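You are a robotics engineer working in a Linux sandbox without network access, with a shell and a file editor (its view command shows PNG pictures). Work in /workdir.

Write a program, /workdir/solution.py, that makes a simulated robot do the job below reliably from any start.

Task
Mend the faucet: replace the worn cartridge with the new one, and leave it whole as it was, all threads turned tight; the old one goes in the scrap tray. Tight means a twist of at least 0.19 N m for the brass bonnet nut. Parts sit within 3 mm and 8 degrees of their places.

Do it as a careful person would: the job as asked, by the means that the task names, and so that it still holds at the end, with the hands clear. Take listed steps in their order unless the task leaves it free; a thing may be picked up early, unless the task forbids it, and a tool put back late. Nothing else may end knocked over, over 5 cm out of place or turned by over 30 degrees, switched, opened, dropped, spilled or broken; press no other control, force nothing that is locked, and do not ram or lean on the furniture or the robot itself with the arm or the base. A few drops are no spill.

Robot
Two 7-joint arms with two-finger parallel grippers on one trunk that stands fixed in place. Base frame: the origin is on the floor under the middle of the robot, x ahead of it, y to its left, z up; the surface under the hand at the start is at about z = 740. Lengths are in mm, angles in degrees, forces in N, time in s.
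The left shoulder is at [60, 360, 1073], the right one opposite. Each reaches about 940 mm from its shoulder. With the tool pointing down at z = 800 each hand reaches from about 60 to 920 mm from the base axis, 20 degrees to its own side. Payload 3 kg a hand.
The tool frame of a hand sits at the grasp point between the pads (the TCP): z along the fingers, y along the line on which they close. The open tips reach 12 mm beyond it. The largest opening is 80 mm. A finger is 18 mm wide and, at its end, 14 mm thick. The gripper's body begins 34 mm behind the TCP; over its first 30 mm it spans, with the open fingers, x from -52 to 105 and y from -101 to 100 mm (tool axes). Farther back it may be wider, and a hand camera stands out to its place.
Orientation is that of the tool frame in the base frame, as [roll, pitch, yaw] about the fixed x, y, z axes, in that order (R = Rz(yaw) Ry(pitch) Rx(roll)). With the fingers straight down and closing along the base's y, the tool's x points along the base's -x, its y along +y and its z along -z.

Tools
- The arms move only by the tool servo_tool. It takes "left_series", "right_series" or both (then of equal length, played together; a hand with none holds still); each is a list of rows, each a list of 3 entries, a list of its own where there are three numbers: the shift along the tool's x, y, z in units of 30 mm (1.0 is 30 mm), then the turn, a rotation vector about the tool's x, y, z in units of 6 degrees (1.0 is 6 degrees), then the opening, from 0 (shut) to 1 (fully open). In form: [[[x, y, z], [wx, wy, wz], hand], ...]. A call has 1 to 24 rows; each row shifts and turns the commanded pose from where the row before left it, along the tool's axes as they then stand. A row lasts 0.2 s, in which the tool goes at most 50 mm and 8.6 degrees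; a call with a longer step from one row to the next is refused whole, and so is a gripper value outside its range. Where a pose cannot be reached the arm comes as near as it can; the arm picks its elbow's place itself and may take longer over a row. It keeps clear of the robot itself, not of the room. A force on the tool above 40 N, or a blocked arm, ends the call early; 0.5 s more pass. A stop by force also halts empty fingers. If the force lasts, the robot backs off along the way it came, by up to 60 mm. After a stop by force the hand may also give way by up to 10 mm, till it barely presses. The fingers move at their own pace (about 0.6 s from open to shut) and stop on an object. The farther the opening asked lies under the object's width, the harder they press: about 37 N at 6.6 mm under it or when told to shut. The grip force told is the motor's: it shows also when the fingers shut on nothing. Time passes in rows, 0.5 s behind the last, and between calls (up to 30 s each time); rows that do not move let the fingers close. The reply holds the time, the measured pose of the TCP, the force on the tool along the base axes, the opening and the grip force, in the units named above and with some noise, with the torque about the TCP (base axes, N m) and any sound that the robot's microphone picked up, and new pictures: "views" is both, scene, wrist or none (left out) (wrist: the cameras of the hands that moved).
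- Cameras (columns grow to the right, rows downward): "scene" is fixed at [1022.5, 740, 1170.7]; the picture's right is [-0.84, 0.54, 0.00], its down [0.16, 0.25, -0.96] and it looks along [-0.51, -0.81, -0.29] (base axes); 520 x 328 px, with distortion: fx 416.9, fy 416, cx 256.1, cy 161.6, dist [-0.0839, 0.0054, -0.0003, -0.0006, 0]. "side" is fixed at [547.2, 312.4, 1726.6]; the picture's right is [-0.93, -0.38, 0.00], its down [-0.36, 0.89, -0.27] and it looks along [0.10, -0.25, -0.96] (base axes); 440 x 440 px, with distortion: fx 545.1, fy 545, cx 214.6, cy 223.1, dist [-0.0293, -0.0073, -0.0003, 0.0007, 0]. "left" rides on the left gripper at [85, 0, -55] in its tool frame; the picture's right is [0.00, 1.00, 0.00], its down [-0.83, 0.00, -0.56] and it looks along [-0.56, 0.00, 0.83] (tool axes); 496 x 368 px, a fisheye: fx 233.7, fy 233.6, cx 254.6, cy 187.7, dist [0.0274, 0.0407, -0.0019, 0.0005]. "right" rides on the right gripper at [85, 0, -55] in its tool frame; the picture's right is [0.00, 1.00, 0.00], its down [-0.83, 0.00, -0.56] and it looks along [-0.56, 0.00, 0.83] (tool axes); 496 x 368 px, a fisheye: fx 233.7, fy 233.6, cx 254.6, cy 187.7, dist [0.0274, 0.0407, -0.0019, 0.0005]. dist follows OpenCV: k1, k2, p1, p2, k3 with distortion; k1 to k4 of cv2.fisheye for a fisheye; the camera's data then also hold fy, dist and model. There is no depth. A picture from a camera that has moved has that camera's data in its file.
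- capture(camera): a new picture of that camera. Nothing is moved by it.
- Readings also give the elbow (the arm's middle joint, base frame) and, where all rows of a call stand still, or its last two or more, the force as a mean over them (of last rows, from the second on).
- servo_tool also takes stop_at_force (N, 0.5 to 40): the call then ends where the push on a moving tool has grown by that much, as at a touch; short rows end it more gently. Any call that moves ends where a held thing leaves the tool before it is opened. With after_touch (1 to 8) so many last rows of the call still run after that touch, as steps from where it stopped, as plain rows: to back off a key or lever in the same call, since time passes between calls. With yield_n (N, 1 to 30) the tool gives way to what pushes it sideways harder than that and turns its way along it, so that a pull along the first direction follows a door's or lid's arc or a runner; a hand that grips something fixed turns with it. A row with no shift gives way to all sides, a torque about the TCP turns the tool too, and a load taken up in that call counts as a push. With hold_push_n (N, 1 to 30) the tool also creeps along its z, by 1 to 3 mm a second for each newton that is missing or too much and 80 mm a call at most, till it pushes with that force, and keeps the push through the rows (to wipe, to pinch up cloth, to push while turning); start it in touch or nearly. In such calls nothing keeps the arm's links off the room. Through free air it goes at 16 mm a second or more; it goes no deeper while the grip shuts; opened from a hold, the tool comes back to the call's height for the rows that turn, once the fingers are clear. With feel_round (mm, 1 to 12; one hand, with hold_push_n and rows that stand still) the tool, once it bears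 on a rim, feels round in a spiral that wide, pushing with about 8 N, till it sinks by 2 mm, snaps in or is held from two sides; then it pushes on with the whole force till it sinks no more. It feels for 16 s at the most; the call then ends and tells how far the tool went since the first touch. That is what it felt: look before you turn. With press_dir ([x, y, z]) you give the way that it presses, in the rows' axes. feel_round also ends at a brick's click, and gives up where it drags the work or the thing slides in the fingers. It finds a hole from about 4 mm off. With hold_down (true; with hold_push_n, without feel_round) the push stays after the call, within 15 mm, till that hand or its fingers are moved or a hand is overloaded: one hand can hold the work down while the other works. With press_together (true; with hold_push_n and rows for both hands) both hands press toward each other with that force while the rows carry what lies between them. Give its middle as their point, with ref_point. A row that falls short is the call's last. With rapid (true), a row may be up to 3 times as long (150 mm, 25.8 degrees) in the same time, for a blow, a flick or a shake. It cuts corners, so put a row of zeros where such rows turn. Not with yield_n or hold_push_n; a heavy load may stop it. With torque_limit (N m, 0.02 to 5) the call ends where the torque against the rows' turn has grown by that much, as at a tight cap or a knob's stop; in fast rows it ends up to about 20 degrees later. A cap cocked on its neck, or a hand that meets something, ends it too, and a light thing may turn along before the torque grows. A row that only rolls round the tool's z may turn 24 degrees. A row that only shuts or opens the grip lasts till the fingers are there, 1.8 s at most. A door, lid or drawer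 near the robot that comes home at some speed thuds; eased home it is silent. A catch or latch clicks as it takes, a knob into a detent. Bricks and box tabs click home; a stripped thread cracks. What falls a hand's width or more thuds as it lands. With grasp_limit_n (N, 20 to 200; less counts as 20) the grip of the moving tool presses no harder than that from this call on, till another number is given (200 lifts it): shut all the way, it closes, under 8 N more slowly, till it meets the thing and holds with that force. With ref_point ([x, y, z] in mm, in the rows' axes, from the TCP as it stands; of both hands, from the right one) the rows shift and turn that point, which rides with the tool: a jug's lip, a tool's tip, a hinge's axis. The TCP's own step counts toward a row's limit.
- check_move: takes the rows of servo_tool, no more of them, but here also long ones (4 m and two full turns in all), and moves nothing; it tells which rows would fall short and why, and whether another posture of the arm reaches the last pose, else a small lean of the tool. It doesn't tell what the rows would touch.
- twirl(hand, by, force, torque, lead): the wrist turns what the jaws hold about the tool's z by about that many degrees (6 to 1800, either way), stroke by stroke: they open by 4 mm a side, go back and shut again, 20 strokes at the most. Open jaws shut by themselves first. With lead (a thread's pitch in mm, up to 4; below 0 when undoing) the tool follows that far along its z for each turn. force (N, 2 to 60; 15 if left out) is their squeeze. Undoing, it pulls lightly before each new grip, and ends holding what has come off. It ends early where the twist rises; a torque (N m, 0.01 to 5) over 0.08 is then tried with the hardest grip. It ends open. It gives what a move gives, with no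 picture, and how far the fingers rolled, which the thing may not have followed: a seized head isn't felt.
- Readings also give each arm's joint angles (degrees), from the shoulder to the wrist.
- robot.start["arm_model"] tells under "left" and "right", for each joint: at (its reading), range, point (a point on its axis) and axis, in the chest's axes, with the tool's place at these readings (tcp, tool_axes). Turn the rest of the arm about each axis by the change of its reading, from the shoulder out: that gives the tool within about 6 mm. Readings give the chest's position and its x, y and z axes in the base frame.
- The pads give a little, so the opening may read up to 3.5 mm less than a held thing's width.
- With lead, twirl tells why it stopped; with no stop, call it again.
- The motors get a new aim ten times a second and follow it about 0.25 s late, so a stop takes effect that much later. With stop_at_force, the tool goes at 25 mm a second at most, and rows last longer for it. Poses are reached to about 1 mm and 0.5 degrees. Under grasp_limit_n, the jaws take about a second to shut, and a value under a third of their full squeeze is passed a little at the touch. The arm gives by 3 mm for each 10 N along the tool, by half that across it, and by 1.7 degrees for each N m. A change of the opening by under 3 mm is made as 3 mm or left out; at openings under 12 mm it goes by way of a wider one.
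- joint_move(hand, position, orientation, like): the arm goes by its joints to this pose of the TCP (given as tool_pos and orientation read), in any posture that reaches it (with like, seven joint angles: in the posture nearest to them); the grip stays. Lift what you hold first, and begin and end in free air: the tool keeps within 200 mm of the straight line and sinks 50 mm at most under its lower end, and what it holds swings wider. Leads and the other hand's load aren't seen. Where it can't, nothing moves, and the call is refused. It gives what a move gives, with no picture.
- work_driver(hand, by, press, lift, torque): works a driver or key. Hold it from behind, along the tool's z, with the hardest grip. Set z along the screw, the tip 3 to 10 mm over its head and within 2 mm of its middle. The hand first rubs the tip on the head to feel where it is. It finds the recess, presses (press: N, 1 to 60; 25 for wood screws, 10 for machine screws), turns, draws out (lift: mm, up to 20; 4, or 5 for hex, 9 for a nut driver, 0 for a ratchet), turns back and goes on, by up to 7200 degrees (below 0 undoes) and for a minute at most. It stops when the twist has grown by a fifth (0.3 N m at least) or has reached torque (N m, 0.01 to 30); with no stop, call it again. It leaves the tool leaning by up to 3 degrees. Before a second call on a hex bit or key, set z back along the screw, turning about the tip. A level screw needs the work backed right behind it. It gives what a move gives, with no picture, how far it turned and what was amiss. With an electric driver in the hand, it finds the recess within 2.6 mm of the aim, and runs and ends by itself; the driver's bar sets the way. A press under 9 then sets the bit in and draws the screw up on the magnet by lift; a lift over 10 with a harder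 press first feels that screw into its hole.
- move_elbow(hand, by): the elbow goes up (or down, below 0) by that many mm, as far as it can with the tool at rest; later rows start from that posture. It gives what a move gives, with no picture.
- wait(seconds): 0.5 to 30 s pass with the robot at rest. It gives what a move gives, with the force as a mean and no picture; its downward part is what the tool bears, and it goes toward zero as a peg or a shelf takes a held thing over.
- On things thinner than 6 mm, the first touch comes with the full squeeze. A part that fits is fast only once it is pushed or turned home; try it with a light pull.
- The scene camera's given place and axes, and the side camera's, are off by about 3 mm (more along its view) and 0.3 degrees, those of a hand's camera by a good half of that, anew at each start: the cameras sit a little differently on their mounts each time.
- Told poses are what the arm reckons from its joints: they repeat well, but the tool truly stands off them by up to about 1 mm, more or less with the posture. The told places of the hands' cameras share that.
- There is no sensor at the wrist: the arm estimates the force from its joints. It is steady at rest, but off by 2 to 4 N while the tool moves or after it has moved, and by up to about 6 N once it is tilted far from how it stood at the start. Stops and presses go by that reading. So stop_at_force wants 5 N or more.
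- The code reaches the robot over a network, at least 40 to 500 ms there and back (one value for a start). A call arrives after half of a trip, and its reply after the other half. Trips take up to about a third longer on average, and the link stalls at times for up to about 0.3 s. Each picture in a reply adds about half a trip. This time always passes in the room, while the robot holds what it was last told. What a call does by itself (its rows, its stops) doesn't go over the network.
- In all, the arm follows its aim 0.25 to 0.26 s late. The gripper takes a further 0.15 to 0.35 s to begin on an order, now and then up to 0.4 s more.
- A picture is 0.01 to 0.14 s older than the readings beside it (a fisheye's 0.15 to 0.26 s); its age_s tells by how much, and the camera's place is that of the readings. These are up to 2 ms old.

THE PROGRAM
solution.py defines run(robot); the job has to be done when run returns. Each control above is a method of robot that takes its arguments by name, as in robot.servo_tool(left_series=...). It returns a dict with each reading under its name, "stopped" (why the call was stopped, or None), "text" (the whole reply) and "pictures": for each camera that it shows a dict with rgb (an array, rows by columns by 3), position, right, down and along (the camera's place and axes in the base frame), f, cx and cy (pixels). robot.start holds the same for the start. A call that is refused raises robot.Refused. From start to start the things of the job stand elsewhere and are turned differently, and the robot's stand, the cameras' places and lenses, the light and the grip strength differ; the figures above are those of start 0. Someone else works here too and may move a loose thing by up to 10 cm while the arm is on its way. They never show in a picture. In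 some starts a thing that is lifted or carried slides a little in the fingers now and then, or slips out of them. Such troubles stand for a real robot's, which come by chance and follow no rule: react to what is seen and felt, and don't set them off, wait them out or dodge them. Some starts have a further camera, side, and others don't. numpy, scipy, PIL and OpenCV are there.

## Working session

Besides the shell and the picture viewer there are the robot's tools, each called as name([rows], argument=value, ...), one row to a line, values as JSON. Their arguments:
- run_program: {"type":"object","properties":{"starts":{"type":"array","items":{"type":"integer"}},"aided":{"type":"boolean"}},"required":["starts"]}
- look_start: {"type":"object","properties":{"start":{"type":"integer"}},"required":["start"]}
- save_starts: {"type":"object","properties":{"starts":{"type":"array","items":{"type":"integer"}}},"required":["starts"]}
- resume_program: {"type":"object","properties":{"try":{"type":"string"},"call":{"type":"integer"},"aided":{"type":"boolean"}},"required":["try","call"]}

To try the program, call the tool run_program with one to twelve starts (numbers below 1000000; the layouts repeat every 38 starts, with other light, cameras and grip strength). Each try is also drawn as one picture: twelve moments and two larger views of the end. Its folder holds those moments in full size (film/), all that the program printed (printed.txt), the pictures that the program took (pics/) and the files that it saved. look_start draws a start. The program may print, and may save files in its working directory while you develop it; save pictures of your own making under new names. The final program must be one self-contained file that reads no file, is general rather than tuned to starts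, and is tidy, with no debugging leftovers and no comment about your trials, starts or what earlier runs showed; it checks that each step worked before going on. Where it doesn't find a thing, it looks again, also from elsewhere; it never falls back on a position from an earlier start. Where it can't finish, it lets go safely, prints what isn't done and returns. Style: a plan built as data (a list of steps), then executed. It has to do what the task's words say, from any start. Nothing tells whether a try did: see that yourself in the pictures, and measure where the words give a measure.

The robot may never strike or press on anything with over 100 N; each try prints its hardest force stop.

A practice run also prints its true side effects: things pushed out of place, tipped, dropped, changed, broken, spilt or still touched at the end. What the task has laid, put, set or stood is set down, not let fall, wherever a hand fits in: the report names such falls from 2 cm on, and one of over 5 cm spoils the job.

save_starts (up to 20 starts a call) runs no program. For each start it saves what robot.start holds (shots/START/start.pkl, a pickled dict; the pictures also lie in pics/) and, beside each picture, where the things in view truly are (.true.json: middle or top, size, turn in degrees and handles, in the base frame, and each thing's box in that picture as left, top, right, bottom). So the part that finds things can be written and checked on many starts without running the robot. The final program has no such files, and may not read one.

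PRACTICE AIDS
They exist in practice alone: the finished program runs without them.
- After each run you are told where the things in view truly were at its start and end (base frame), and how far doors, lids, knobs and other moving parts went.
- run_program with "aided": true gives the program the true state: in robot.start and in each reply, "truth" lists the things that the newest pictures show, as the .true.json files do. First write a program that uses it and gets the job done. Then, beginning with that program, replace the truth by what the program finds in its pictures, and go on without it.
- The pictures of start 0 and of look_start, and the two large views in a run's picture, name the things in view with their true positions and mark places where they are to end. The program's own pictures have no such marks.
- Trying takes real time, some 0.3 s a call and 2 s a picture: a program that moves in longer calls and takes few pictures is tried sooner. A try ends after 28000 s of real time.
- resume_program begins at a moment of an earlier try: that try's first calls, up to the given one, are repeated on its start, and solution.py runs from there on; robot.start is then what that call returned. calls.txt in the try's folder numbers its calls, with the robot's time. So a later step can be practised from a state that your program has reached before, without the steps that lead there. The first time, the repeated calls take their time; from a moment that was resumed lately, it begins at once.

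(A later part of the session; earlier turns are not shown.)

```bash
cd /workdir && sed -n 1,520p dev/core.py
```

```text
"""Mends the faucet: strips it, swaps the cartridge and builds it up again.

One arm does the work and its hand camera does the seeing. Lengths are in mm and angles in
degrees. A hand's heading is the bearing along which its camera looks; a part's yaw equals
the spout's bearing when the part sits in the faucet.
"""
from collections import namedtuple
from copy import copy
from functools import lru_cache
from itertools import combinations, product

import cv2
import numpy as np
from scipy.ndimage import map_coordinates, maximum_filter1d
from scipy.optimize import least_squares, minimize
from scipy.spatial.transform import Rotation

BENCH_Z, TRAY_Z, PLATE_Z, MOUTH_Z = 740.0, 744.0, 757.0, 820.0
GUARD_Z = 835.0  # under this height the hand feels its way
CARRY_Z = 775.0  # the foot of a carried part clears the tray and all that lies flat
TRAVEL_Z = 935.0  # a hand with its load clears the faucet
HIGH_Z = 1050.0  # a hand clears the leaflet
IDLE_Z = 1280.0  # the other hand passes under it
CRAMPED = 580.0  # nearer to the shoulder than this, a turning wrist swings the elbow far out
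WRIST = 207.0  # how far it is behind the TCP
WRIST_PLAY = 140.0  # how far it may turn from the middle of its range
STEEP = 25.0  # a hand that leans more than this comes straight down, not along its fingers
UP = np.array([0.0, 0.0, 1.0])
UPRIGHT = 0.985  # the cosine of the most that a standing part may seem to tilt
STILL = [0, 0, 0], [0, 0, 0]  # a row's shift and turn
CAMERA_POSE = "position", "right", "down", "along"

# Rounded boxes in the tool frame that go on toward the wrist: from x, to x, half y, rounding, lower end.
FINGERS = [(-8, 8, 13, 1, 12), (-8, 8, 24, 3, -6)]  # when shut
BODY = [(-9, 9, 91, 10, -34), (-15, 15, 91, 10, -48), (-22, 22, 91, 10, -72), (0, 0, 50, 52, -100),
        (-50, -30, 14, 4, -43), (30, 55, 4, 4, -78), (55, 80, 4, 4, -68), (78, 108, 14, 4, -48)]
HULL = (-32, 85, 81, 20, -34)  # round the body and its camera, with room to spare

# A tint is log(red / green) and log(green / blue); a colour is a range of each.
GREY = np.array([0.11, 0.14])  # the tint that the gripper's body is given in every camera
RED = (0.55, 9), (-9, 0.7)
BLUE = (-9, -0.05), (-9, -0.1)
BRASS = (0, 0.6), (0.65, 9)
CHROME = (-0.3, 0.35), (-0.3, 0.45)
BROWN = (0, 0.55), (0.1, 0.75)
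WOOD = (0.1, 0.38), (0.27, 0.55)

Part = namedtuple("Part", [
    "name", "radius", "height", "colour",
    "seat", "entry",  # the height of its foot when it is home, and where it meets its guide
    "slack", "push",  # how far over its seat it may rest, and the force that takes it home
    "grip", "width",  # where the jaws take it, over its foot, and their gap there
    "jaw_step", "skew",  # the turn from one way of gripping it to the next, and how far the jaws may be off it
    "waists",  # where else they may take it when it has fallen over
    "rights",  # the tilt from which it falls back onto its foot
    "profile",  # (radius, height) of the corners of its section
    "rims",  # (radius, height, first, last angle from the camera's side) of the edges that show upright
    "sides",  # (radius, from, to height) of the walls that show beside the jaws
    "skin"])  # (radius, height) at which its colour shows

LEVER = Part("lever", 23, 42, CHROME, seat=861, entry=876, slack=6, push=12, grip=21, width=44.7, jaw_step=180, skew=16,
             waists=(6, 2.5), rights=40, profile=((5, 0), (22.5, 0), (22.5, 24), (17.8, 28), (0, 28), (0, 15), (5, 15)),
             rims=((17.8, 28, 0, 180), (22.5, 24, 0, 180), (22.5, 0, 0, 65)), sides=((22.5, 1, 12),), skin=(13, 28))
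DOME = Part("dome", 28, 48, CHROME, seat=810, entry=854, slack=8, push=26, grip=38, width=54.8, jaw_step=15, skew=0,
            waists=(31, 15), rights=33,
            profile=((27, 0), (28, 0), (28, 44.5), (24.8, 48), (13.5, 48), (13.5, 45), (26, 45)),
            rims=((13.5, 48, 0, 180), (24.8, 48, 0, 180), (28, 44.5, 0, 180), (28, 0, 0, 65)),
            sides=((28, 1, 28),), skin=(19, 48))
NUT = Part("nut", 25, 42, BRASS, seat=812, entry=840, slack=7.5, push=0, grip=32, width=47.6, jaw_step=15, skew=0,
           waists=(27, 14), rights=33,
           profile=((20.5, 0), (24.8, 0), (24.8, 39), (23.7, 41), (12.5, 41), (12.5, 37), (20.5, 37)),
           rims=((12.5, 41, 0, 180), (23.7, 41, 0, 180), (24.8, 0, 0, 65)), sides=((24.8, 1, 22),), skin=(18, 41))
RING = Part("ring", 17, 9, RED, seat=840, entry=851, slack=4, push=0, grip=14.5, width=32.7, jaw_step=15, skew=0,
            waists=(6.5, 2), rights=60, profile=((12, 0), (17, 0), (17, 8.3), (12, 8.3)),
            rims=((12, 8.3, 0, 180), (17, 8.3, 0, 180), (17, 0, 0, 65), (12, 0, 115, 180)), sides=(), skin=(14.5, 8.3))
NEW = Part("new cartridge", 20, 74, BLUE, seat=802, entry=820, slack=11, push=26, grip=64, width=9, jaw_step=90,
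           skew=40, waists=(30, 14), rights=19,
           profile=((0, 0), (17.3, 0), (17.3, 38), (11.8, 38), (11.8, 48.5), (5.3, 48.5), (5.3, 74), (0, 74)),
           rims=((17.3, 0.5, 0, 65), (17.3, 38, 0, 110), (11.8, 48.5, 0, 90), (11.8, 38, 0, 65)),
           sides=((17.3, 1, 38), (11.8, 40, 48)), skin=(17.3, 28))
WORN = NEW._replace(name="worn cartridge", colour=BROWN)

TRAY_HALF, TRAY_HEIGHT, PLATE_HALF = np.array([55.0, 42.5]), 25.0, np.array([70.0, 50.0])
SPOUT_RADIUS, HANDLE_LENGTH = 10.0, 92.0
# The middle lines of the spout and of the lever's handle.
SPOUT = np.array([[30, 0, 788], [88, 0, 806], [148, 0, 821], [163, 0, 822], [178, 0, 811], [184, 0, 790]])
HANDLE = np.linspace([22, 0, 20.7], [90, 0, 35.4], 18)
DOTS = {"red": (1.6, 7, 28.1), "blue": (1.6, -7, 28.1)}  # on the lever's cap
SCREWS = [(u, v, PLATE_Z) for u in (-57, 57) for v in (-37, 37)]

# The share of a part's outline that has to show: to be worth a look, to be worth a grasp when nothing
# better is seen, to count at its known place, and to count anywhere.
GLIMPSED, LIKELY, FOUND, SURE = 0.2, 0.24, 0.33, 0.53
# N m: what a loose nut may read, what has to show for a tight one, and what only the thread's end bears.
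FREE_TWIST, TIGHT, FULL_TWIST = 0.11, 0.26, 0.85
FIRM_PUSH = 35.0  # N
CARRY_STEP, TURN_STEP = 10.0, 7.5  # in a row

Place = namedtuple("Place", "foot yaw")
Pose = namedtuple("Pose", "middle axes")  # of a part that may lie any way
# How a part sits in the jaws: its foot from the TCP, the lean at which it is upright, its yaw from the heading.
Hold = namedtuple("Hold", "part offset pitch yaw width")
# How a fallen part hangs in the jaws: its pose in the tool frame, and the lean and height at which it is let down.
Catch = namedtuple("Catch", "part pose lean height width")


class Mishap(Exception):
    """A step went wrong and may be tried again."""


class Unseen(Mishap):
    """A whole search came to nothing."""


# ---------------------------------------------------------------- geometry

def wrap(angle):
    return (angle + 180.0) % 360.0 - 180.0


def along(angle):
    """Level unit vectors with these bearings."""
    angle = np.radians(angle)
    return np.stack([np.cos(angle), np.sin(angle), np.zeros_like(angle)], -1)


def bearing(vector):
    return np.degrees(np.arctan2(vector[..., 1], vector[..., 0]))


def span(vector):
    """Length as seen from above."""
    return np.hypot(vector[..., 0], vector[..., 1])


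def unit(vector):
    return vector / (np.linalg.norm(vector, axis=-1, keepdims=True) + 1e-9)


def at_height(point, z):
    return np.array([point[0], point[1], z], float)


def upright_axes(yaw, lean=0.0):
    """Axes turned by yaw, with the lower end swung toward that bearing by lean."""
    yaw, lean = np.broadcast_arrays(yaw, np.radians(lean))
    ahead, cos, sin = along(yaw), np.cos(lean)[..., None], np.sin(lean)[..., None]
    return np.stack([ahead * cos + UP * sin, along(yaw + 90), UP * cos - ahead * sin], -1)


def tool_axes(heading, lean=0.0):
    return upright_axes(heading, lean) * [-1, 1, -1]


def way_up(heading, lean):
    """How a hand in this posture goes when it rises by one millimetre."""
    back = upright_axes(heading, lean * (np.abs(lean) < STEEP))[..., 2]
    return back / back[..., 2:]


def middle_height(part):
    return max(z for _, z in part.profile) / 2


def standing(part, place):
    return Pose(place.foot + middle_height(part) * UP, upright_axes(place.yaw))


def extent(part, height, tilt):
    """How far the part, tilted so, reaches under the point at that height on its axis."""
    (radius, z), tilt = np.transpose(part.profile), np.radians(tilt)[..., None]
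    return (radius * np.abs(np.sin(tilt)) + (height - z) * np.cos(tilt)).max(-1)


def hand_extent(lean):
    """How high the TCP has to stay over the bench, for the finger tips and for the gripper's body."""
    sin, cos = np.abs(np.sin(np.radians(lean))), np.cos(np.radians(lean))
    return np.maximum(12 * cos + 9 * sin + 1.5, np.where(lean > 0, 98, 53) * sin - 45 * cos + 9)


def way_through(corners, step, turn):
    """Poses of a hand, at most step mm and turn degrees apart, on the straight lines from corner to corner."""
    legs = [corners[:1]]
    for a, b in zip(corners, corners[1:]):
        moves, turns = (np.linalg.norm(share, axis=-1).max() for share in np.split(b - a, [3], -1))
        legs.append(np.linspace(a, b, int(np.ceil(max(moves / step, turns / turn, 1))) + 1)[1:])
    return np.concatenate(legs)


def in_batches(function, *arrays, size=8000):
    results = [function(*(a[at:at + size] for a in arrays)) for at in range(0, len(arrays[0]), size)]
    return np.concatenate(results) if results else np.zeros(0, bool)


def placed(points, place):
    """Points of a thing's own frame in the base frame."""
    return np.asarray(points, float) @ upright_axes(place.yaw).T + place.foot


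def grid(centre, half, pitch):
    steps = np.arange(-(half // pitch), half // pitch + 1) * pitch
    x, y = np.meshgrid(steps, steps)
    return np.dstack([x, y, np.zeros_like(x)]) + centre


def circle(radius, z, count=16):
    return radius * along(np.arange(count) * 360 / count) + z * UP


def dotted(corners):
    """Points at most 8 mm apart on the line through these corners."""
    return np.concatenate([np.linspace(a, b, int(np.linalg.norm(b - a) / 8) + 1, endpoint=False)
                           for a, b in zip(corners, corners[1:])] + [corners[-1:]])


def rectangle(half, z, count=13):
    x, y = np.meshgrid(*np.linspace(-half, half, count).T)
    rim = np.pad(np.zeros((count - 2, count - 2), bool), 1, constant_values=True)
    return np.column_stack([x[rim], y[rim], np.full(rim.sum(), z)])


def inside(points, place, half):
    return (np.abs((points - place.foot) @ upright_axes(place.yaw))[..., :2] < half).all(-1)


# ---------------------------------------------------------------- pictures

def tint_of(rgb):
    return -np.diff(np.log(np.float32(rgb) + 4), axis=-1)


class Picture:
    """A camera's picture, freed of its colour cast by the pixels given as grey."""

    def __init__(self, data, grey, mount=np.zeros(6)):
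        self.rgb = data["rgb"]
        self.focal = np.array([data["f"], data.get("fy", data["f"])])
        self.centre = np.array([data["cx"], data["cy"]])
        self.dist = np.array(data.get("dist", np.zeros(5)), float)
        self.fisheye = data.get("model") == "fisheye"
        place, *axes = (np.array(data[name], float) for name in CAMERA_POSE)
        u, _, vt = np.linalg.svd(axes)
        self.told = place, u @ vt
        self.remount(mount)

        smooth = cv2.GaussianBlur(self.rgb.astype(np.float32), (0, 0), 0.7)
        self.tint = tint_of(smooth) + np.float32(GREY - np.median(tint_of(grey), (0, 1)))
        self.features = {"red": self.tint[..., 0], "blue": -self.tint.sum(2), "grey": -self.tint[..., 1]}

        # Edge directions as doubled angles, so that dark-to-light and light-to-dark agree.
        level = cv2.GaussianBlur(smooth.mean(2), (0, 0), 3)[..., None] + 25
        slope = (cv2.Sobel(smooth, -1, 1, 0) + 1j * cv2.Sobel(smooth, -1, 0, 1)) / (8 * level)
        edges = (slope ** 2).sum(2)
        edges /= cv2.dilate(np.abs(edges), np.ones((3, 3))) + 0.025 ** 2
        self.edges = np.dstack([edges.real, edges.imag]).astype(np.float32)

        # The part of a hand camera's picture that the gripper leaves free.
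        x, y = np.moveaxis((np.dstack(np.indices(self.rgb.shape[:2])[::-1]) - self.centre) / self.focal, 2, 0)
        fingers = (y > 0.22) & (np.abs(x) > 0.3) & (np.abs(x) < 0.31 + 1.4 * y)
        self.clear = np.float32((np.hypot(x, y) < 1.15) & (y < 0.52) & ~fingers)

    def remount(self, mount):
        """Corrects the told pose of the camera by a shift and a turn in its own axes."""
        place, axes = self.told
        self.place = place + mount[:3] @ axes
        self.axes = Rotation.from_rotvec(mount[3:], degrees=True).as_matrix() @ axes

    def fisheye_radius(self, angle):
        return angle * np.polyval([*self.dist[3::-1], 1], angle * angle)

    def project(self, points):
        q = (np.asarray(points, float) - self.place) @ self.axes.T
        if self.fisheye:
            r = span(q) + 1e-9
            scale = self.fisheye_radius(np.minimum(np.arctan2(r, q[..., 2]), 1.5)) / r
            return q[..., :2] * scale[..., None] * self.focal + self.centre
        flat = np.clip(q[..., :2] / np.maximum(q[..., 2:], 1e-3), -1.2, 1.2)
        scale = np.polyval([self.dist[1], self.dist[0], 1], span(flat) ** 2)
        return flat * scale[..., None] * self.focal + self.centre

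    def rays(self, pixels):
        flat = (pixels - self.centre) / self.focal
        radius, table = span(flat) + 1e-9, np.linspace(0, 1.5, 300)
        angle = np.interp(radius, self.fisheye_radius(table), table)
        return np.column_stack([flat * (np.sin(angle) / radius)[:, None], np.cos(angle)]) @ self.axes

    def sample(self, image, points):
        """The image's values at a two-dimensional array of points."""
        return cv2.remap(np.asarray(image, np.float32), self.project(points).astype(np.float32), None, cv2.INTER_CUBIC)

    def shows(self, points):
        return self.sample(self.clear, points.reshape(-1, 1, 3)).reshape(points.shape[:-1]) > 0.9

    def edge_score(self, outline, feet, axes):
        """For each pose, the share of the outline that lies along edges of the picture."""
        points, ahead = (feet[:, None] + ends @ np.swapaxes(axes, -1, -2) for ends in outline)
        way = (self.project(ahead) - self.project(points)) @ [1, 1j]
        return (self.sample(self.edges, points) @ [1, -1j] * -(way / (np.abs(way) + 1e-9)) ** 2).real.mean(1)


def has_colour(tint, colour):
    low, high = np.transpose(colour)
    return ((tint > low) & (tint < high)).all(-1)


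def outline(part, distance=85.0, spacing=6.0):
    """Short pieces of the part's visible edges, for a camera that far off toward +x."""
    points, ways = [], []
    for radius, z, first, last in part.rims:
        angles = np.outer([1, -1], np.arange(first + spacing / 2, last, spacing)).ravel()
        points.append(radius * along(angles) + z * UP)
        ways.append(along(angles + 90))
    for (radius, low, high), sign in product(part.sides, (1, -1)):
        heights = np.arange(low, high, spacing / 3)[:, None]
        points.append(radius * along(sign * np.degrees(np.arccos(radius / max(distance, radius)))) + heights * UP)
        ways.append(np.ones_like(heights) * UP)
    points = np.concatenate(points)
    return points, points + 0.1 * np.concatenate(ways)


def polish(score, starts):
    """Climbs from each start to the top of score; gives the highest top and where it is."""
    tops = [minimize(lambda x: -score(x[None])[0], start, method="Nelder-Mead",
                     options={"initial_simplex": start + 0.6 * np.eye(len(start) + 1, len(start), -1),
                              "xatol": 0.03, "fatol": 2e-3}) for start in starts]
    best = min(tops, key=lambda top: top.fun)
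    return -best.fun, best.x


def distinct_best(scores, points, apart, count):
    """The indices of the best scores whose points lie apart."""
    for _ in range(count):
        best = scores.argmax()
        scores = np.where(np.linalg.norm(points - points[best], axis=1) < apart, -1, scores)
        yield best


def find_standing(picture, part, feet):
    """The score and the foot of the part standing upright near one of these feet."""
    def facing(feet):
        return upright_axes(bearing(picture.place - feet))

    def coloured(feet):
        skin = part.skin[0] * along(np.array([-50.0, -25, 0, 25, 50])) + part.skin[1] * UP
        tint = picture.sample(picture.tint, feet[:, None] + skin @ np.swapaxes(facing(feet), 1, 2))
        return has_colour(np.median(tint, 1), part.colour) & tint.any(2).all(1)

    feet = feet.reshape(-1, 3)
    feet = feet[in_batches(coloured, feet)]
    if not len(feet):
        return 0.0, None
    rough, tops = outline(part, spacing=15.0), []
    scores = in_batches(lambda some: picture.edge_score(rough, some, facing(some)), feet)
    for foot in feet[list(distinct_best(scores, feet, 1.2, 6))]:
        fine, axes = outline(part, span(picture.place - foot)), facing(foot)
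        score, shift = polish(lambda xy: picture.edge_score(fine, foot + xy @ np.eye(2, 3), axes), [np.zeros(2)])
        tops.append((score, foot + [*shift, 0]))
    return max(tops, key=lambda top: top[0])


@lru_cache(None)
def silhouette(part, angle, spacing):
    """Short pieces of the edges, about the part's middle, that show from that far off its axis toward +x."""
    profile, middle = np.array(part.profile, float), middle_height(part) * UP
    eye, points, ways = middle + 240 * upright_axes(180.0, angle)[:, 2], [], []
    for (radius, z), (next_radius, next_z) in zip(profile, np.roll(profile, -1, 0)):
        angles = np.linspace(0, 360, round(2 * np.pi * radius / spacing), endpoint=False)
        points.append(radius * along(angles) + z * UP)
        ways.append(along(angles + 90))
        for sign in (1, -1) if next_radius == radius < eye[0] else ():
            heights = np.arange(z + spacing / 2, next_z, spacing)[:, None]
            points.append(radius * along(sign * np.degrees(np.arccos(radius / eye[0]))) + heights * UP)
            ways.append(np.ones_like(heights) * UP)
    points, ways = np.concatenate(points), np.concatenate(ways)
    sight = unit(eye - points)
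    paths = np.float32(10 * (points[:, None] + sight[:, None] * np.arange(1.5, 80, 0.5)[:, None]))
    section = cv2.fillPoly(np.zeros((800, 300), np.uint8), [np.int32(10 * profile + [0, 5])], 1)
    hidden = cv2.remap(cv2.erode(section, np.ones((5, 5))), span(paths), paths[..., 2] + 5, cv2.INTER_NEAREST).any(1)
    shown = ~hidden & (np.abs((sight * ways).sum(1)) < 0.85)
    return points[shown] - middle, points[shown] - middle + 0.1 * ways[shown]


def handle_scores(picture, middles, axes):
    """For each pose of the lever, the share of its handle that shows as a grey stripe."""
    line = middles[:, None] + (HANDLE[3:-1] - middle_height(LEVER) * UP) @ np.swapaxes(axes, 1, 2)
    across = unit(np.cross(line[:, -1] - line[:, 0], picture.place - middles))
    half = np.linalg.norm(np.einsum("ni,nij->nj", across, axes) * [0, 8, 4], axis=1)[:, None]

    def tinge(aside):
        return np.abs(picture.sample(picture.features["grey"], line + (aside * across)[:, None]) + 0.1)

    left, right = (tinge(side * (half + 3)) - tinge(side * (half - 3)) for side in (1, -1))
    return np.tanh(np.maximum(left + right + 2 * np.minimum(left, right), 0) / 0.4).mean(1)


def pose_scores(pictures, part, middles, axes, spacing, with_handle=False):
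    """For each pose, the share of the part's edges that shows in the pictures which have it in view."""
    total, views, ups = 0, 0.5, axes[:, :, 2]
    for picture in pictures:
        sight = unit(picture.place - middles)
        cos = (sight * ups).sum(1)
        ahead = unit(sight - cos[:, None] * ups)
        facing, angles = np.stack([ahead, np.cross(ups, ahead), ups], -1), np.round(np.degrees(np.arccos(cos)) / 5) * 5
        shown, scores = picture.shows(middles), np.zeros(len(middles))
        for angle in np.unique(angles[shown]):
            some = shown & (angles == angle)
            scores[some] = picture.edge_score(silhouette(part, angle, spacing), middles[some], facing[some])
        if with_handle:
            scores *= 0.5 + 0.7 * handle_scores(picture, middles, axes)
        total, views = total + scores * shown, views + shown
    return total / views


def colour_shares(pictures, part, probes):
    """For each picture and each row of probes, the share that has the part's colour; -1 where they are out of view."""
    return np.array([np.where(p.shows(probes.mean(1)), has_colour(p.sample(p.tint, probes), part.colour).mean(1), -1)
                     for p in pictures])


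def find_lying(pictures, part, ground, tilts):
    """The score and the pose of the part that rests near one of these points, with about one of these tilts."""
    def coloured(ground):
        probes = ground[:, None] + circle(0.75 * part.radius, min(part.radius, part.height), 8)
        return colour_shares(pictures, part, probes).max(0) > 0.45

    def posed(x):
        return middle + 2 * x[:, :3], start @ Rotation.from_rotvec(5 * x[:, 3:], degrees=True).as_matrix()

    ground, centre = ground[in_batches(coloured, ground)], middle_height(part)
    if not len(ground):
        return 0.0, None
    yaws, tilts = np.array([(yaw, tilt) for tilt in tilts
                            for yaw in np.linspace(0, 360, round(23 * np.sin(np.radians(tilt))) + 1, False)]).T
    axes = upright_axes(yaws, tilts)
    overhang = centre * axes[:, :, 2] * [1, 1, 0] * (tilts < 90)[:, None]  # a part that leans has its foot there
    middles = (ground[:, None] + overhang + extent(part, centre, tilts)[:, None] * UP).reshape(-1, 3)
    axes, wall = np.tile(axes, (len(ground), 1, 1)), [circle(0.8 * part.radius, z - centre) for z in part.waists]
    scores, tops = in_batches(lambda *poses: pose_scores(pictures, part, *poses, 7.0), middles, axes), []
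    for best in distinct_best(scores, np.hstack([middles, 15 * axes[:, :, 2]]), 8, 10):
        middle, rolled = middles[best], axes[best] @ upright_axes(np.arange(0.0, 360.0, 2.0))
        fits = pose_scores(pictures, part, np.tile(middle, (len(rolled), 1)), rolled, 7.0, part is LEVER)
        start = rolled[fits.argmax()]
        score, x = polish(lambda x: pose_scores(pictures, part, *posed(x), 3.0, part is LEVER), [np.zeros(6)])
        pose = Pose(*(a[0] for a in posed(x[None])))
        shares = colour_shares(pictures, part, pose.middle + np.concatenate(wall)[None] @ pose.axes.T)
        tops.append((score * (np.sum(shares[shares >= 0] - 0.35) > 0), pose))
    return max(tops, key=lambda top: top[0])


def find_held(picture, hold, tcp, axes):
    """The score, the foot's offset from the TCP and the pitch of a part in the jaws."""
    level_axes, edges = axes * [-1, 1, -1], outline(hold.part)

    def offsets(x):
        return (x[:, :3] - hold.part.grip * UP) * [-1, -1, 1]

    def score(x):
        part_axes = level_axes @ upright_axes(0.0, -x[:, 3]) * [-1, -1, 1]
        feet = tcp + np.einsum("nij,nj->ni", part_axes, x[:, :3] - hold.part.grip * UP)
        sunk = np.abs(offsets(x)[:, 2] - hold.offset[2])
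        return picture.edge_score(edges, feet, part_axes) - 0.02 * np.minimum(sunk, 2)

    tries = np.array(list(product(np.arange(-7, 7.1, 0.7), [0], np.arange(-15.4, 7.1, 0.7),
                                  hold.pitch + np.arange(-14, 14.1, 1.0))))
    best, x = polish(score, tries[np.argsort(-score(tries))[:4]])
    return best, offsets(x[None])[0], x[3]


def dot_scores(picture, foot, axes):
    """How well each whole degree of yaw fits the line between the lever's red and blue dots."""
    cap = foot + axes[:, 2] * DOTS["red"][2]
    red, blue = (find_mark(picture, colour, cap, 12) for colour in DOTS)
    if red is None or blue is None or abs(span(red - blue) - 14) > 2.5:
        return np.zeros(360)
    return along(np.arange(360.0) + 90) @ (red - blue) / 14


def rib_scores(picture, foot, axes):
    """How well the new cartridge's rib stands out of its body for each whole degree of yaw."""
    rib = np.array(list(product([-2, 0, 2], [-19.2], [2, 8, 14, 20, 24])))
    points = rib @ np.swapaxes(upright_axes(np.arange(360.0)), 1, 2)
    eye = (picture.place - foot) @ axes
    sight = (points - eye) / (points[..., 2:] - eye[2])
    beside_body = np.all([span(eye + sight * (z - eye[2])) > 18.2 for z in range(0, 40, 2)], 0)
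    blue = picture.sample(picture.features["blue"], foot + points @ axes.T)
    return (np.clip(blue / 0.4, -1, 1) * beside_body).sum(1) / (beside_body.sum(1) + 1)


def peak_yaw(scores):
    """The middle of the highest hump of scores given for 0, 1, ... 359 degrees."""
    best = np.argmax(sum(np.roll(scores, shift) for shift in range(-8, 9)))
    near = np.arange(best - 25, best + 26)
    weights = np.maximum(scores[near % 360] - (scores[best] + np.median(scores)) / 2, 0) + 1e-9
    return np.average(near, weights=weights)


def rough_tray(pictures):
    points = grid([550, 0, BENCH_Z + 15], 900, 6.0)
    votes = sum(cv2.blur(p.sample(p.tint[..., 0] > 0.7, points), (13, 13)) for p in pictures)
    return at_height(points.reshape(-1, 3)[votes.argmax()], BENCH_Z)


def find_tray(pictures, centre, half, yaws=range(0, 180, 4)):
    """The score and the place of the red tray, at most half from centre."""
    pitch = 2.0
    points, near = grid(at_height(centre, BENCH_Z), half + 84, pitch), grid(np.zeros(3), 84, pitch)
    masks = [np.where(p.clear, has_colour(p.tint, RED), 0.4) for p in pictures]
    red = np.mean([np.minimum(*(p.sample(mask, points + z * UP) for z in (2, TRAY_HEIGHT - 2)))
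                   for p, mask in zip(pictures, masks)], 0)
    tops = []
    for yaw in yaws:
        floor, border = (inside(near, Place(np.zeros(3), yaw), TRAY_HALF + margin) for margin in (0, 14))
        border &= ~floor
        match = cv2.GaussianBlur(cv2.filter2D(red, -1, floor / floor.sum() - border / border.sum()), (0, 0), 1)
        match[span(points - centre) > half] = 0
        tops.append((match.max(), Place(points.reshape(-1, 3)[match.argmax()], yaw)))
    return max(tops, key=lambda top: top[0])


def blobs(image, radius):
```

```bash
cd /workdir && sed -n 520,1000p dev/core.py
```

```text
def blobs(image, radius):
    """How far each pixel stands above a ring around it."""
    size = round(radius)
    ring = cv2.circle(np.zeros((2 * size + 1, 2 * size + 1), np.uint8), (size, size), size, 1)
    image = cv2.GaussianBlur(image, (0, 0), radius / 5)
    return np.maximum(image - cv2.dilate(image, ring), 0)


def find_faucet(pictures, centre):
    """The score and the place of the faucet, by the dots on its lever and the screws in its plate."""
    pitch, small = 1.5, np.ones((3, 3))
    cap, plate = (grid(at_height(centre, z), 350, pitch) for z in (LEVER.seat + DOTS["red"][2], PLATE_Z))
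    dots = [{colour: cv2.dilate(blobs(p.sample(p.features[colour], cap), 6 / pitch), small) for colour in DOTS}
            for p in pictures]
    screws = 0
    for picture in pictures:
        grey = picture.sample(picture.features["grey"], plate)
        on_plate = cv2.blur(grey, (15, 15)) < -0.3
        screws += cv2.dilate(np.minimum(blobs(grey, 7.5 / pitch), 0.08) * on_plate, np.ones((5, 5)))

    def shifted(image, point, yaw):
        x, y, _ = upright_axes(yaw) @ point / pitch
        return cv2.warpAffine(image, np.float32([[1, 0, -x], [0, 1, -y]]), image.shape[::-1])

    tops = []
    for yaw in np.arange(0.0, 360.0, 5.0):
        pairs = (np.minimum(*(shifted(seen[colour], DOTS[colour], yaw) for colour in DOTS)) for seen in dots)
        match = sum(cv2.dilate(np.minimum(pair, 0.12), small) for pair in pairs)
        match = cv2.GaussianBlur(match * sum(np.sqrt(shifted(screws, screw, yaw)) for screw in SCREWS), (0, 0), 1)
        tops.append((match.max(), Place(at_height(cap.reshape(-1, 3)[match.argmax()], 0), yaw)))
    return max(tops, key=lambda top: top[0])


def find_mark(picture, colour, point, search):
    """Where a coloured dot or a grey screw shows near this point and at its height, or None."""
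    pitch, size = 0.25, 7 if colour == "grey" else 5
    points = grid(point, search + 3 * size, pitch)
    feature = picture.sample(picture.features[colour], points)
    contrast = cv2.GaussianBlur(feature, (0, 0), size / 4 / pitch) - cv2.GaussianBlur(feature, (0, 0), size / 2 / pitch)
    near = span(points - point) < search
    strength = contrast[near].max()
    if strength < (0.03 if colour == "grey" else 0.045):
        return None
    mark = np.average(points[near], 0, np.maximum(contrast[near] - 0.8 * strength, 0))
    if colour == "grey" and picture.sample(picture.features[colour], mark + circle(8, 0, 32)[None]).max() > -0.27:
        return None
    return mark


def measure_faucet(pictures, rough):
    """The faucet's exact place and the camera's mount, from the marks seen all round."""
    marks = [(colour, np.add(dot, LEVER.seat * UP)) for colour, dot in DOTS.items()]
    marks += [("grey", np.array(screw)) for screw in SCREWS]
    spread = np.array([2, 2, 2, 0.17, 0.17, 0.17, 10, 10, 5, 0.7, 0.5, 0.5])

    def faucet(x):
        return Place(rough.foot + [x[6], x[7], 0], rough.yaw + x[8])

    def where(x, colour, point):
        return placed(point + (colour != "grey") * x[9:], faucet(x))

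    def misses(x):
        for picture in pictures:
            picture.remount(x[:6])
        return np.concatenate([(p.project(where(x, *mark)) - pixel) / 0.3 for p, mark, pixel in seen] + [x / spread])

    x = np.zeros(12)
    for search in (8, 3):
        seen = [(p, mark, find_mark(p, mark[0], where(x, *mark), search)) for p, mark in product(pictures, marks)]
        seen = [(p, mark, p.project(point)) for p, mark, point in seen if point is not None]
        x = least_squares(misses, x, loss="soft_l1").x
        close = np.linalg.norm(misses(x)[:-12].reshape(-1, 2), axis=1) < 4
    if close.sum() < 12 or close.mean() < 0.7:
        raise Mishap("the marks on the faucet don't agree")
    return faucet(x), x[:6]


def find_free_bench(pictures, centre):
    """A grid of points, the room of the bench's own colour around each, and how far each is inside the bench's edge."""
    pitch = 3.0
    points = grid(at_height(centre, BENCH_Z), 420, pitch)
    near, (votes, views) = np.abs(span(points - centre) - 120) < 40, np.zeros((2, *points.shape[:2]))
    for picture in pictures:
        tint, seen = picture.sample(picture.tint, points), picture.sample(picture.clear, points) > 0.9
        wood = seen & near & has_colour(tint, WOOD)
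        if wood.sum() > 100:
            votes += seen & (np.abs(tint - np.median(tint[wood], 0) - [0, 0.01]) < [0.08, 0.1]).all(2)
            views += seen
    patches = cv2.connectedComponents(cv2.medianBlur(np.uint8((votes > 0.6 * views) & (views > 1)), 5))[1]
    if not patches[near].any():
        raise Mishap("no free bench is to be seen")
    free = np.uint8(patches == np.bincount(patches[near & (patches > 0)]).argmax())

    def depth(mask):
        return cv2.distanceTransform(np.pad(mask, 1), cv2.DIST_L2, 5)[1:-1, 1:-1] * pitch

    bench = cv2.fillConvexPoly(np.zeros_like(free), cv2.convexHull(cv2.findNonZero(free)), 1)
    inland = depth(bench) - cv2.distanceTransform(1 - bench, cv2.DIST_L2, 5) * pitch
    return points[::4, ::4], depth(free)[::4, ::4], inland[::4, ::4]


def find_leaflet(pictures, centre):
    """A point of the leaflet's sloping face and its normal, from its print; None if there is none."""
    sift, views, cloud = cv2.SIFT_create(contrastThreshold=0.015), [], [np.zeros((0, 3))]
    for picture in pictures:
        keys, looks = sift.detectAndCompute(cv2.cvtColor(picture.rgb, cv2.COLOR_RGB2GRAY), np.uint8(picture.clear))
        if len(keys) > 1:
            views.append((picture.place, picture.rays(cv2.KeyPoint_convert(keys)), looks))
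    for (eye_a, rays_a, looks_a), (eye_b, rays_b, looks_b) in combinations(views, 2):
        pairs = [best for best, second in cv2.BFMatcher().knnMatch(looks_a, looks_b, 2)
                 if best.distance < 0.8 * second.distance]
        a, b = rays_a[[pair.queryIdx for pair in pairs]], rays_b[[pair.trainIdx for pair in pairs]]
        normal = np.cross(a, b)
        spread = (normal ** 2).sum(1) + 1e-12
        far_a, far_b = ((np.cross(eye_b - eye_a, ray) * normal).sum(1) / spread for ray in (b, a))
        on_a, on_b = eye_a + a * far_a[:, None], eye_b + b * far_b[:, None]
        meet = (spread > 0.02) & (np.linalg.norm(on_a - on_b, axis=1) < 3)
        cloud.append(on_a[meet & (np.minimum(far_a, far_b) > 50)])
    cloud = np.concatenate(cloud)
    away = span(cloud - centre)
    cloud = cloud[(cloud[:, 2] > BENCH_Z + 30) & (cloud[:, 2] < HIGH_Z) & (away > 100) & (away < 480)]
    if len(cloud) < 20:
        return None
    a, b, c = cloud[np.random.default_rng(0).integers(len(cloud), size=(3, 2000))]
    normals = np.cross(b - a, c - a)
    normals /= np.linalg.norm(normals, axis=1, keepdims=True) + 1e-9
    on_face = np.abs(np.einsum("tpi,ti->tp", cloud - a[:, None], normals)) < 4
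    face = cloud[on_face[np.argmax(on_face.sum(1) * (np.abs(np.abs(normals[:, 2]) - 0.5) < 0.2))]]
    if len(face) < 20:
        return None
    normal = np.linalg.svd(face - face.mean(0), full_matrices=False)[2][2]
    return face.mean(0), normal * np.sign(normal[2])


# ---------------------------------------------------------------- the arm

class Arm:
    """Moves one hand to absolute poses: a position, a heading and a lean."""

    def __init__(self, robot, side):
        self.robot, self.side, self.reply = robot, side, robot.start
        self.sign = 1 if side == "left" else -1
        self.shoulder = np.add(robot.start["arm_model"][side]["point"][0], robot.start["chest position"])
        self.opening = float(self.reading("finger_gap"))
        self.aim_here()
        eye, *axes = (robot.start["pictures"][side][name] for name in CAMERA_POSE)
        self.camera = np.array([eye - self.pos, *axes]) @ self.reckoned[1]  # its pose in the tool frame
        self.mount = np.zeros(6)
        self.body_views = []  # the gripper's body, as the camera's pictures showed it
        self.idle_twists = []  # what the arm reads as a twist when there is none

    def reading(self, name):
        return np.array(self.reply[f"{self.side}_{name}"], float)

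    def measured(self):
        """The position and the axes of the tool."""
        axes = Rotation.from_euler("xyz", self.reading("orientation"), degrees=True).as_matrix()
        return self.reading("tool_pos"), axes

    def twist(self):
        return self.reading("torque")[2] - np.median(self.idle_twists[-80:])

    def held_up(self):
        """Whether the hand rests on something, short of its aim."""
        return self.reading("tool_pos")[2] > self.pos[2] + 1.4 and self.reading("wrist_force")[2] > 4.5

    def measured_pose(self):
        pos, axes = self.measured()
        rough = bearing(pos - self.shoulder) + self.sign * self.reading("joint angles")[6]
        return np.array([*pos, rough + wrap(bearing(axes[:, 1]) - 90 - rough), np.degrees(np.arcsin(-axes[2, 0]))])

    def aim_at(self, pose):
        self.pos, self.heading, self.lean = pose[:3], *pose[3:]
        self.reckoned = self.pos, tool_axes(self.heading, self.lean)  # where the rows so far put the tool

    def aim_here(self):
        self.aim_at(self.measured_pose())
        self.reckoned = self.measured()

    def mid_heading(self, pos):
        """The heading at which the wrist is in the middle of its range."""
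        return bearing(pos - self.shoulder) - 45 * self.sign

    def wrist_turn(self, pos, heading):
        return wrap(heading - self.mid_heading(pos))

    def spare_reach(self, pos, axes=tool_axes(0.0)):
        wrist = np.einsum("...i,...ij->...j", pos - self.shoulder, axes) - [0, 0, WRIST]
        return 718 - np.hypot(span(wrist) - 88, wrist[..., 2])

    def nearest_reachable(self, pos, spare, axes=tool_axes(0.0)):
        pos = np.array(pos, float)
        while (short := self.spare_reach(pos, axes) < spare).any():
            pos -= along(bearing(pos - self.shoulder)) * short[..., None]
        return pos

    def within_reach(self, poses):
        """The way through these poses, drawn in where a leaning hand that turns would swing its wrist too far out."""
        pos, axes = poses[..., :3], tool_axes(poses[..., 3], poses[..., 4])
        spare = np.minimum(self.spare_reach(pos, axes)[[0, -1]].min(0) - 0.5, 8)
        return np.concatenate([self.nearest_reachable(pos, spare, axes), poses[..., 3:]], -1)

    def row_to(self, pose):
        pos, axes = self.reckoned
        self.aim_at(pose)
        spin = Rotation.from_matrix(axes.T @ self.reckoned[1]).as_rotvec(degrees=True)
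        return [*np.round([(self.pos - pos) @ axes / 30, spin / 6], 6).tolist(), min(self.opening / 80, 1.0)]

    def servo(self, rows, **options):
        try:
            self.reply = self.robot.servo_tool(**{f"{self.side}_series": rows}, **options)
        except self.robot.Refused:
            self.aim_here()
            raise

    def move(self, pos=None, heading=None, lean=None, via=(), step=35.0, turn=TURN_STEP, rest=0, loaded=False, **stops):
        """Goes in rows of at most step mm and turn degrees; tells whether a stop that was asked for ended it.

        Half of what the tool ends off its aim is made up for in the next move, unless it is loaded.
        """
        start = np.array([*self.pos, self.heading, self.lean])
        end = np.array([*(self.pos if pos is None else pos), self.heading if heading is None else heading,
                        self.lean if lean is None else lean])
        poses, way = self.within_reach(way_through([start, *via, end] + [end] * rest, step, turn))[1:], end - start
        for some in np.split(poses, range(24, len(poses), 24)):
            self.servo([self.row_to(pose) for pose in some], **stops)
            stopped = self.reply["stopped"] or "out of reach" * ("out of reach" in self.reply["text"])
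            if stopped and "asked" not in stopped and not ("its limit" in stopped and "stop_at_force" in stops):
                if "blocked" in stopped:
                    self.lift_elbow()
                self.aim_here()
                raise Mishap(f"the arm was stopped ({stopped})")
            if stopped:
                self.aim_at(start + way * ((self.measured_pose() - start) @ way) / (way @ way + 1e-9))
                if "now the measured one" in stopped:
                    self.reckoned = self.measured()
                return True
        if not loaded:
            self.idle_twists.append(self.reading("torque")[2])
            (pos, axes), (true_pos, true_axes) = self.reckoned, self.measured()
            self.reckoned = (pos + true_pos) / 2, Rotation.from_matrix([axes, true_axes]).mean().as_matrix()
        return False

    def lift_elbow(self):
        """Undoes the elbow's drift to the side."""
        self.reply = self.robot.move_elbow(hand=self.side, by=200)

    def can_reach(self, pos, heading, lean):
        """Asks the robot whether the hand gets over this pose upright, leans there and comes down."""
        ghost, above = copy(self), at_height(pos, TRAVEL_Z)
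        corners = np.array([[*self.pos, self.heading, self.lean], [*above, heading, 0], [*above, heading, lean],
                            [*pos, heading, lean]])
        poses = np.concatenate([np.linspace(a, b, 7)[1:] for a, b in zip(corners, corners[1:])])
        reply = self.robot.check_move(**{f"{self.side}_series": [ghost.row_to(pose) for pose in poses]})
        return "short" not in reply["text"]

    def feel_round(self, push, width):
        """Presses straight down and feels round for a hole."""
        self.servo([[*STILL, self.opening / 80]] * 2, hold_push_n=push, feel_round=width,
                   press_dir=(-UP @ self.reckoned[1]).tolist())
        self.aim_at(np.array([*self.reading("tool_pos"), self.heading, self.lean]))

    def set_jaws(self, opening):
        """Opens or shuts the jaws, and tells their gap."""
        self.opening = opening
        for _ in range(3):
            self.servo([[*STILL, opening / 80]])
            if not self.reply["stopped"]:
                break
            self.reckoned = self.measured()
        return self.reading("finger_gap")

    def look(self):
        pos, axes = self.measured()
        data = self.robot.capture(camera=self.side)["pictures"][self.side]
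        self.body_views.append(data["rgb"][-12:-4:2, 100:400:4])
        offset, *camera_axes = self.camera @ axes.T
        data = {**data, **dict(zip(CAMERA_POSE, [pos + offset, *camera_axes]))}
        return Picture(data, np.concatenate(self.body_views), self.mount)


# ---------------------------------------------------------------- the bench

def jaw_opening(part):
    return part.width + min(1.5 * part.width, 23)


def hand_shape(opening, *others):
    """For each opening, the fingers' boxes and the others."""
    boxes = np.array([*FINGERS, *others], float)
    widening = np.outer(np.arange(len(boxes)) < len(FINGERS), [0, 0, 0.5, 0, 0])
    return boxes + np.reshape(opening, (-1, 1, 1)) * widening


def upright_shape(part):
    """The hand with an upright part between its open jaws."""
    handle = HANDLE_LENGTH - part.radius if part is LEVER else 0
    return hand_shape(jaw_opening(part), HULL, (-handle, handle, 0, part.radius, part.grip))


@lru_cache(None)
def surface(part):
    """Points all over the part, about its middle."""
    points = [circle(radius, z, 24) for radius, z in dotted(np.array([*part.profile, part.profile[0]]))[:-1]]
    points += [HANDLE + [0, y, z] for y, z in product((-8, 8), (-4, 4)) if part is LEVER]
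    return np.concatenate(points) - middle_height(part) * UP


def load_box(part, pose):
    """The box round a part that has this pose in the tool frame."""
    x, y, z = (pose.middle + surface(part) @ pose.axes.T).T
    return x.min(), x.max(), np.abs(y).max(), 0, z.max()


def judge_grips(part, middles, axes):
    """For poses of a fallen part in the tool frame: its width, and the cost, lean and height of letting it down.

    It costs least where the part falls onto its foot, more where it comes to lie on its side.
    """
    points, leans = middles[:, None] + surface(part) @ np.swapaxes(axes, 1, 2), np.arange(-56.0, 41.0, 2.0)
    x, y, z = np.moveaxis(points, 2, 0)
    width = 2 * np.where((np.abs(x) < 11) & (z < 14), np.abs(y), 0).max(1)
    vertical = tool_axes(0.0, leans)[:, 2].T
    heights, tilts = -(points @ vertical).min(1), np.degrees(np.arccos(np.clip(axes[:, :, 2] @ vertical, -1, 1)))
    costs = np.where(tilts < part.rights, np.maximum(tilts - part.rights / 3, 0) / 3, 25 + np.abs(tilts - 85) / 3)
    costs += heights + middles @ vertical - extent(part, middle_height(part), tilts) + np.abs(leans) / 40
    costs[(heights < hand_extent(leans)) | (z.min(1) < -30)[:, None] | (width > 76)[:, None]] = np.inf
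    each, best = np.arange(len(costs)), costs.argmin(1)
    return np.column_stack([width, costs[each, best], leans[best], heights[each, best]])


def top_points(part):
    """The top of a part, as points in its own frame."""
    if part.width < part.radius:
        return np.concatenate([circle(part.radius, 38), circle(12, 49), circle(6.5, part.height)])
    handle = np.linspace([30, 0, part.height], [HANDLE_LENGTH, 0, part.height], 8 if part is LEVER else 0)
    return np.concatenate([circle(part.radius, part.height), circle(part.radius / 2, part.height, 4),
                           handle + [0, 8, 0], handle - [0, 8, 0]])


class Bench:
    """Knows what stands where, and chooses hand poses that keep clear of it."""

    def __init__(self, arm, faucet, tray, pictures):
        self.arm, self.faucet, self.tray = arm, faucet, tray
        self.spots, self.room, self.inland = find_free_bench(pictures, faucet.foot)
        self.leaflet = find_leaflet(pictures, faucet.foot)
        self.places = {part: self.seat(part) for part in (LEVER, DOME, NUT, RING, WORN)}
        self.failed = []  # the headings of grasps that came to nothing

    def seat(self, part):
        return Place(at_height(self.faucet.foot, part.seat), self.faucet.yaw)

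    def on_faucet(self, part):
        return part in self.places and span(self.places[part].foot - self.faucet.foot) < 15

    def in_tray(self, part):
        return part in self.places and inside(self.places[part].foot, self.tray, TRAY_HALF)

    def level(self, points):
        """The points on the bench, the tray's floor or the faucet's plate under these."""
        on_plate, in_tray = inside(points, self.faucet, PLATE_HALF), inside(points, self.tray, TRAY_HALF)
        z = np.select([on_plate, in_tray], [PLATE_Z, TRAY_Z], BENCH_Z)
        return points * [1, 1, 0] + z[..., None] * UP

    def read_map(self, values, points):
        """What a map of the bench says at these points."""
        x, y, _ = np.moveaxis(points - self.spots[0, 0], -1, 0) / span(self.spots[0, 1] - self.spots[0, 0])
        return map_coordinates(values, [y, x], order=1, mode="nearest")

    def ground(self, part, centre, half, pitch, but=()):
        """Points around centre on which the part could rest."""
        points = self.level(grid(centre, half, pitch))
        others = [self.faucet.foot, *but] + [place.foot for other, place in self.places.items() if other is not part]
        vacant = np.all([span(points - foot) > 30 for foot in others], 0)
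        return points[vacant & (self.read_map(self.inland, points) > -40)]

    def off_leaflet(self, pos):
        """The position, raised till the hand can turn there clear of the leaflet."""
        if not self.leaflet:
            return pos
        point, normal = self.leaflet
        return at_height(pos, np.clip(pos[2] + (95 - (pos - point) @ normal) / normal[2], pos[2], HIGH_Z))

    def follow(self, picture):
        """Notes where the loose things in the picture stand; tells whether one has moved."""
        moved = False
        score, tray = find_tray([picture], self.tray.foot, 130)
        if score > max(find_tray([picture], self.tray.foot, 3, [self.tray.yaw])[0] + 0.1, 0.6):
            moved, self.tray = True, tray
        for part, place in self.places.items():
            if self.on_faucet(part) or not picture.shows(place.foot):
                continue
            score, foot = find_standing(picture, part, grid(place.foot, 6, 1.0))
            if score < FOUND:
                needed = min(max(score, 0.1) + FOUND, SURE)
                score, foot = find_standing(picture, part, self.ground(part, place.foot, 130, 1.5))
                if score < needed:
                    continue
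            shifted = span(foot - place.foot) > (6 if score > SURE else 10)
            self.places[part] = Place(foot, None if shifted and part.jaw_step > 15 else place.yaw)
            moved |= shifted
        return moved

    def obstacles(self, but, steep):
        """Points on all that a hand could meet; one that leans steeply does not get under the spout."""
        ridge = SPOUT_RADIUS * np.array([[0, -1, 0], [0, -0.7, 0.7], [0, 0, 1], [0, 0.7, 0.7], [0, 1, 0]])
        spout = placed((dotted(SPOUT)[:, None] + ridge).reshape(-1, 3), self.faucet)
        tops = [placed(np.concatenate([circle(28, MOUTH_Z), rectangle(PLATE_HALF, PLATE_Z)]), self.faucet),
                placed(rectangle(TRAY_HALF - 2, TRAY_HEIGHT), self.tray)]
        tops += [placed(top_points(part), Place(place.foot, place.yaw or 0.0))
                 for part, place in self.places.items() if part is not but]
        tops = np.concatenate(tops + [spout] * steep)
        points = np.concatenate([tops - depth * UP for depth in (0, 30, 60)] + [spout] * (not steep))
        return points[points[:, 2] > BENCH_Z]

    def clearance(self, part, shape, tcp, heading, lean, obstacles):
        """The least room around the shape on its way down to each pose, and in the camera's view of the part."""
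        axes, shape = tool_axes(heading, lean), np.broadcast_to(shape, (len(tcp), *shape.shape[1:]))

        def room(x, y, z, back, front, half, rounding, end):
            x, y = np.maximum(back - x, x - front), np.abs(y) - half
            aside = np.hypot(np.maximum(x, 0), np.maximum(y, 0)) + np.minimum(np.maximum(x, y), 0)
            return np.maximum(aside - rounding, z - end).min(1)

        def least_room(tcp, axes, shape):
            local = np.moveaxis((obstacles - tcp[:, None]) @ axes, 2, 0)
            in_view = np.maximum(room(*local, 0, 45, 0, part.radius, part.grip - 28) + 12, 4)
            return np.min([room(*local, *box) for box in np.moveaxis(shape, 0, 2)[..., None]] + [in_view], 0)

        least = in_batches(least_room, tcp, axes, shape, size=1000)
        if self.leaflet:
            point, normal = self.leaflet
            x, y, z = (normal @ axes).T
            for back, front, half, rounding, end in [*np.moveaxis(shape, 0, 2), (0, 0, 0, 110, -200)]:
                nearest = np.minimum(back * x, front * x) - half * np.abs(y) - rounding * np.hypot(x, y) + end * z
                least = np.minimum(least, (tcp - point) @ normal + nearest)
        return least

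    def best_pose(self, part, shape, tcp, heading, lean, merit, wanted, least=-5):
        """Of these poses the one that is reached, has the room wanted and has the most merit."""
        arm = self.arm
        turn, axes = arm.wrist_turn(tcp, heading), tool_axes(heading, lean)
        above = tcp + way_up(heading, lean) * (TRAVEL_Z - tcp[:, 2:])
        spare = np.minimum(arm.spare_reach(tcp, axes), arm.spare_reach(above, axes))
        spare = np.where(np.abs(lean) > STEEP, np.minimum(spare, arm.spare_reach(above)), spare)
        folded = 380 + 1.5 * np.abs(lean) - span(tcp - WRIST * axes[:, :, 2] - arm.shoulder)
        merit = merit - np.abs(turn) / 100 + np.minimum(spare, 15) / 3 - np.maximum(folded, 0) / 7
        tips = tcp + np.multiply.outer([1, -1], (shape[:, 0, 2:3] - 6) * axes[:, :, 1])
        merit -= np.maximum(14 - self.read_map(self.room, tips).min(0), 0) * (tcp[:, 2] < BENCH_Z + 42)
        usable = (np.abs(turn) <= WRIST_PLAY) & (spare > 0) & np.isfinite(merit)
        if not usable.any():
            raise Mishap(f"there is no place for the {part.name} within reach")
        heading, room = arm.mid_heading(tcp) + turn, np.full(len(tcp), -np.inf)
        shape = np.broadcast_to(shape, (len(tcp), *shape.shape[1:]))
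        for steep in (False, True):
            some = usable & ((np.abs(lean) > STEEP) == steep)
            if some.any():
                poses = tcp[some], heading[some], lean[some]
                room[some] = self.clearance(part, shape[some], *poses, self.obstacles(part, steep))
        merit = np.where(room > least, merit + np.minimum(room, wanted) + 3 * np.minimum(room - 3, 0), -np.inf)
        while np.isfinite(merit.max()):
            best = merit.argmax()
            if abs(lean[best]) < STEEP or arm.can_reach(tcp[best], heading[best], 1.08 * lean[best]):
                return tcp[best], heading[best], lean[best]
            alike = (np.abs(heading - heading[best]) < 20) & (lean / lean[best] > 0.9) & (span(tcp - tcp[best]) < 80)
            merit[alike] = -np.inf
        raise Mishap(f"there is no room for the hand with the {part.name}")

    def lowest_way(self, hold, poses):
        """From each row of ever higher poses, the lowest that leaves room round the hand and its upright load."""
        part, axes = hold.part, tool_axes(0.0) @ upright_axes(0.0, -hold.pitch)
        load = Pose(axes @ (hold.offset + middle_height(part) * UP), axes @ upright_axes(hold.yaw))
        shape, every = hand_shape(hold.width, *BODY, load_box(part, load)), poses.reshape(-1, 5)
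        room = self.clearance(part, shape, every[:, :3], *every[:, 3:].T, self.obstacles(part, False))
        tight = room.reshape(poses.shape[:2])[:, :-1] < 20
        lowest = (tight * np.arange(1, poses.shape[1])).max(1)
        return poses[np.arange(len(poses)), maximum_filter1d(lowest, 3)]

    def fits(self, turn):
        """Whether the wrist can put a part on the faucet when the hand's heading is that far from the part's yaw."""
```

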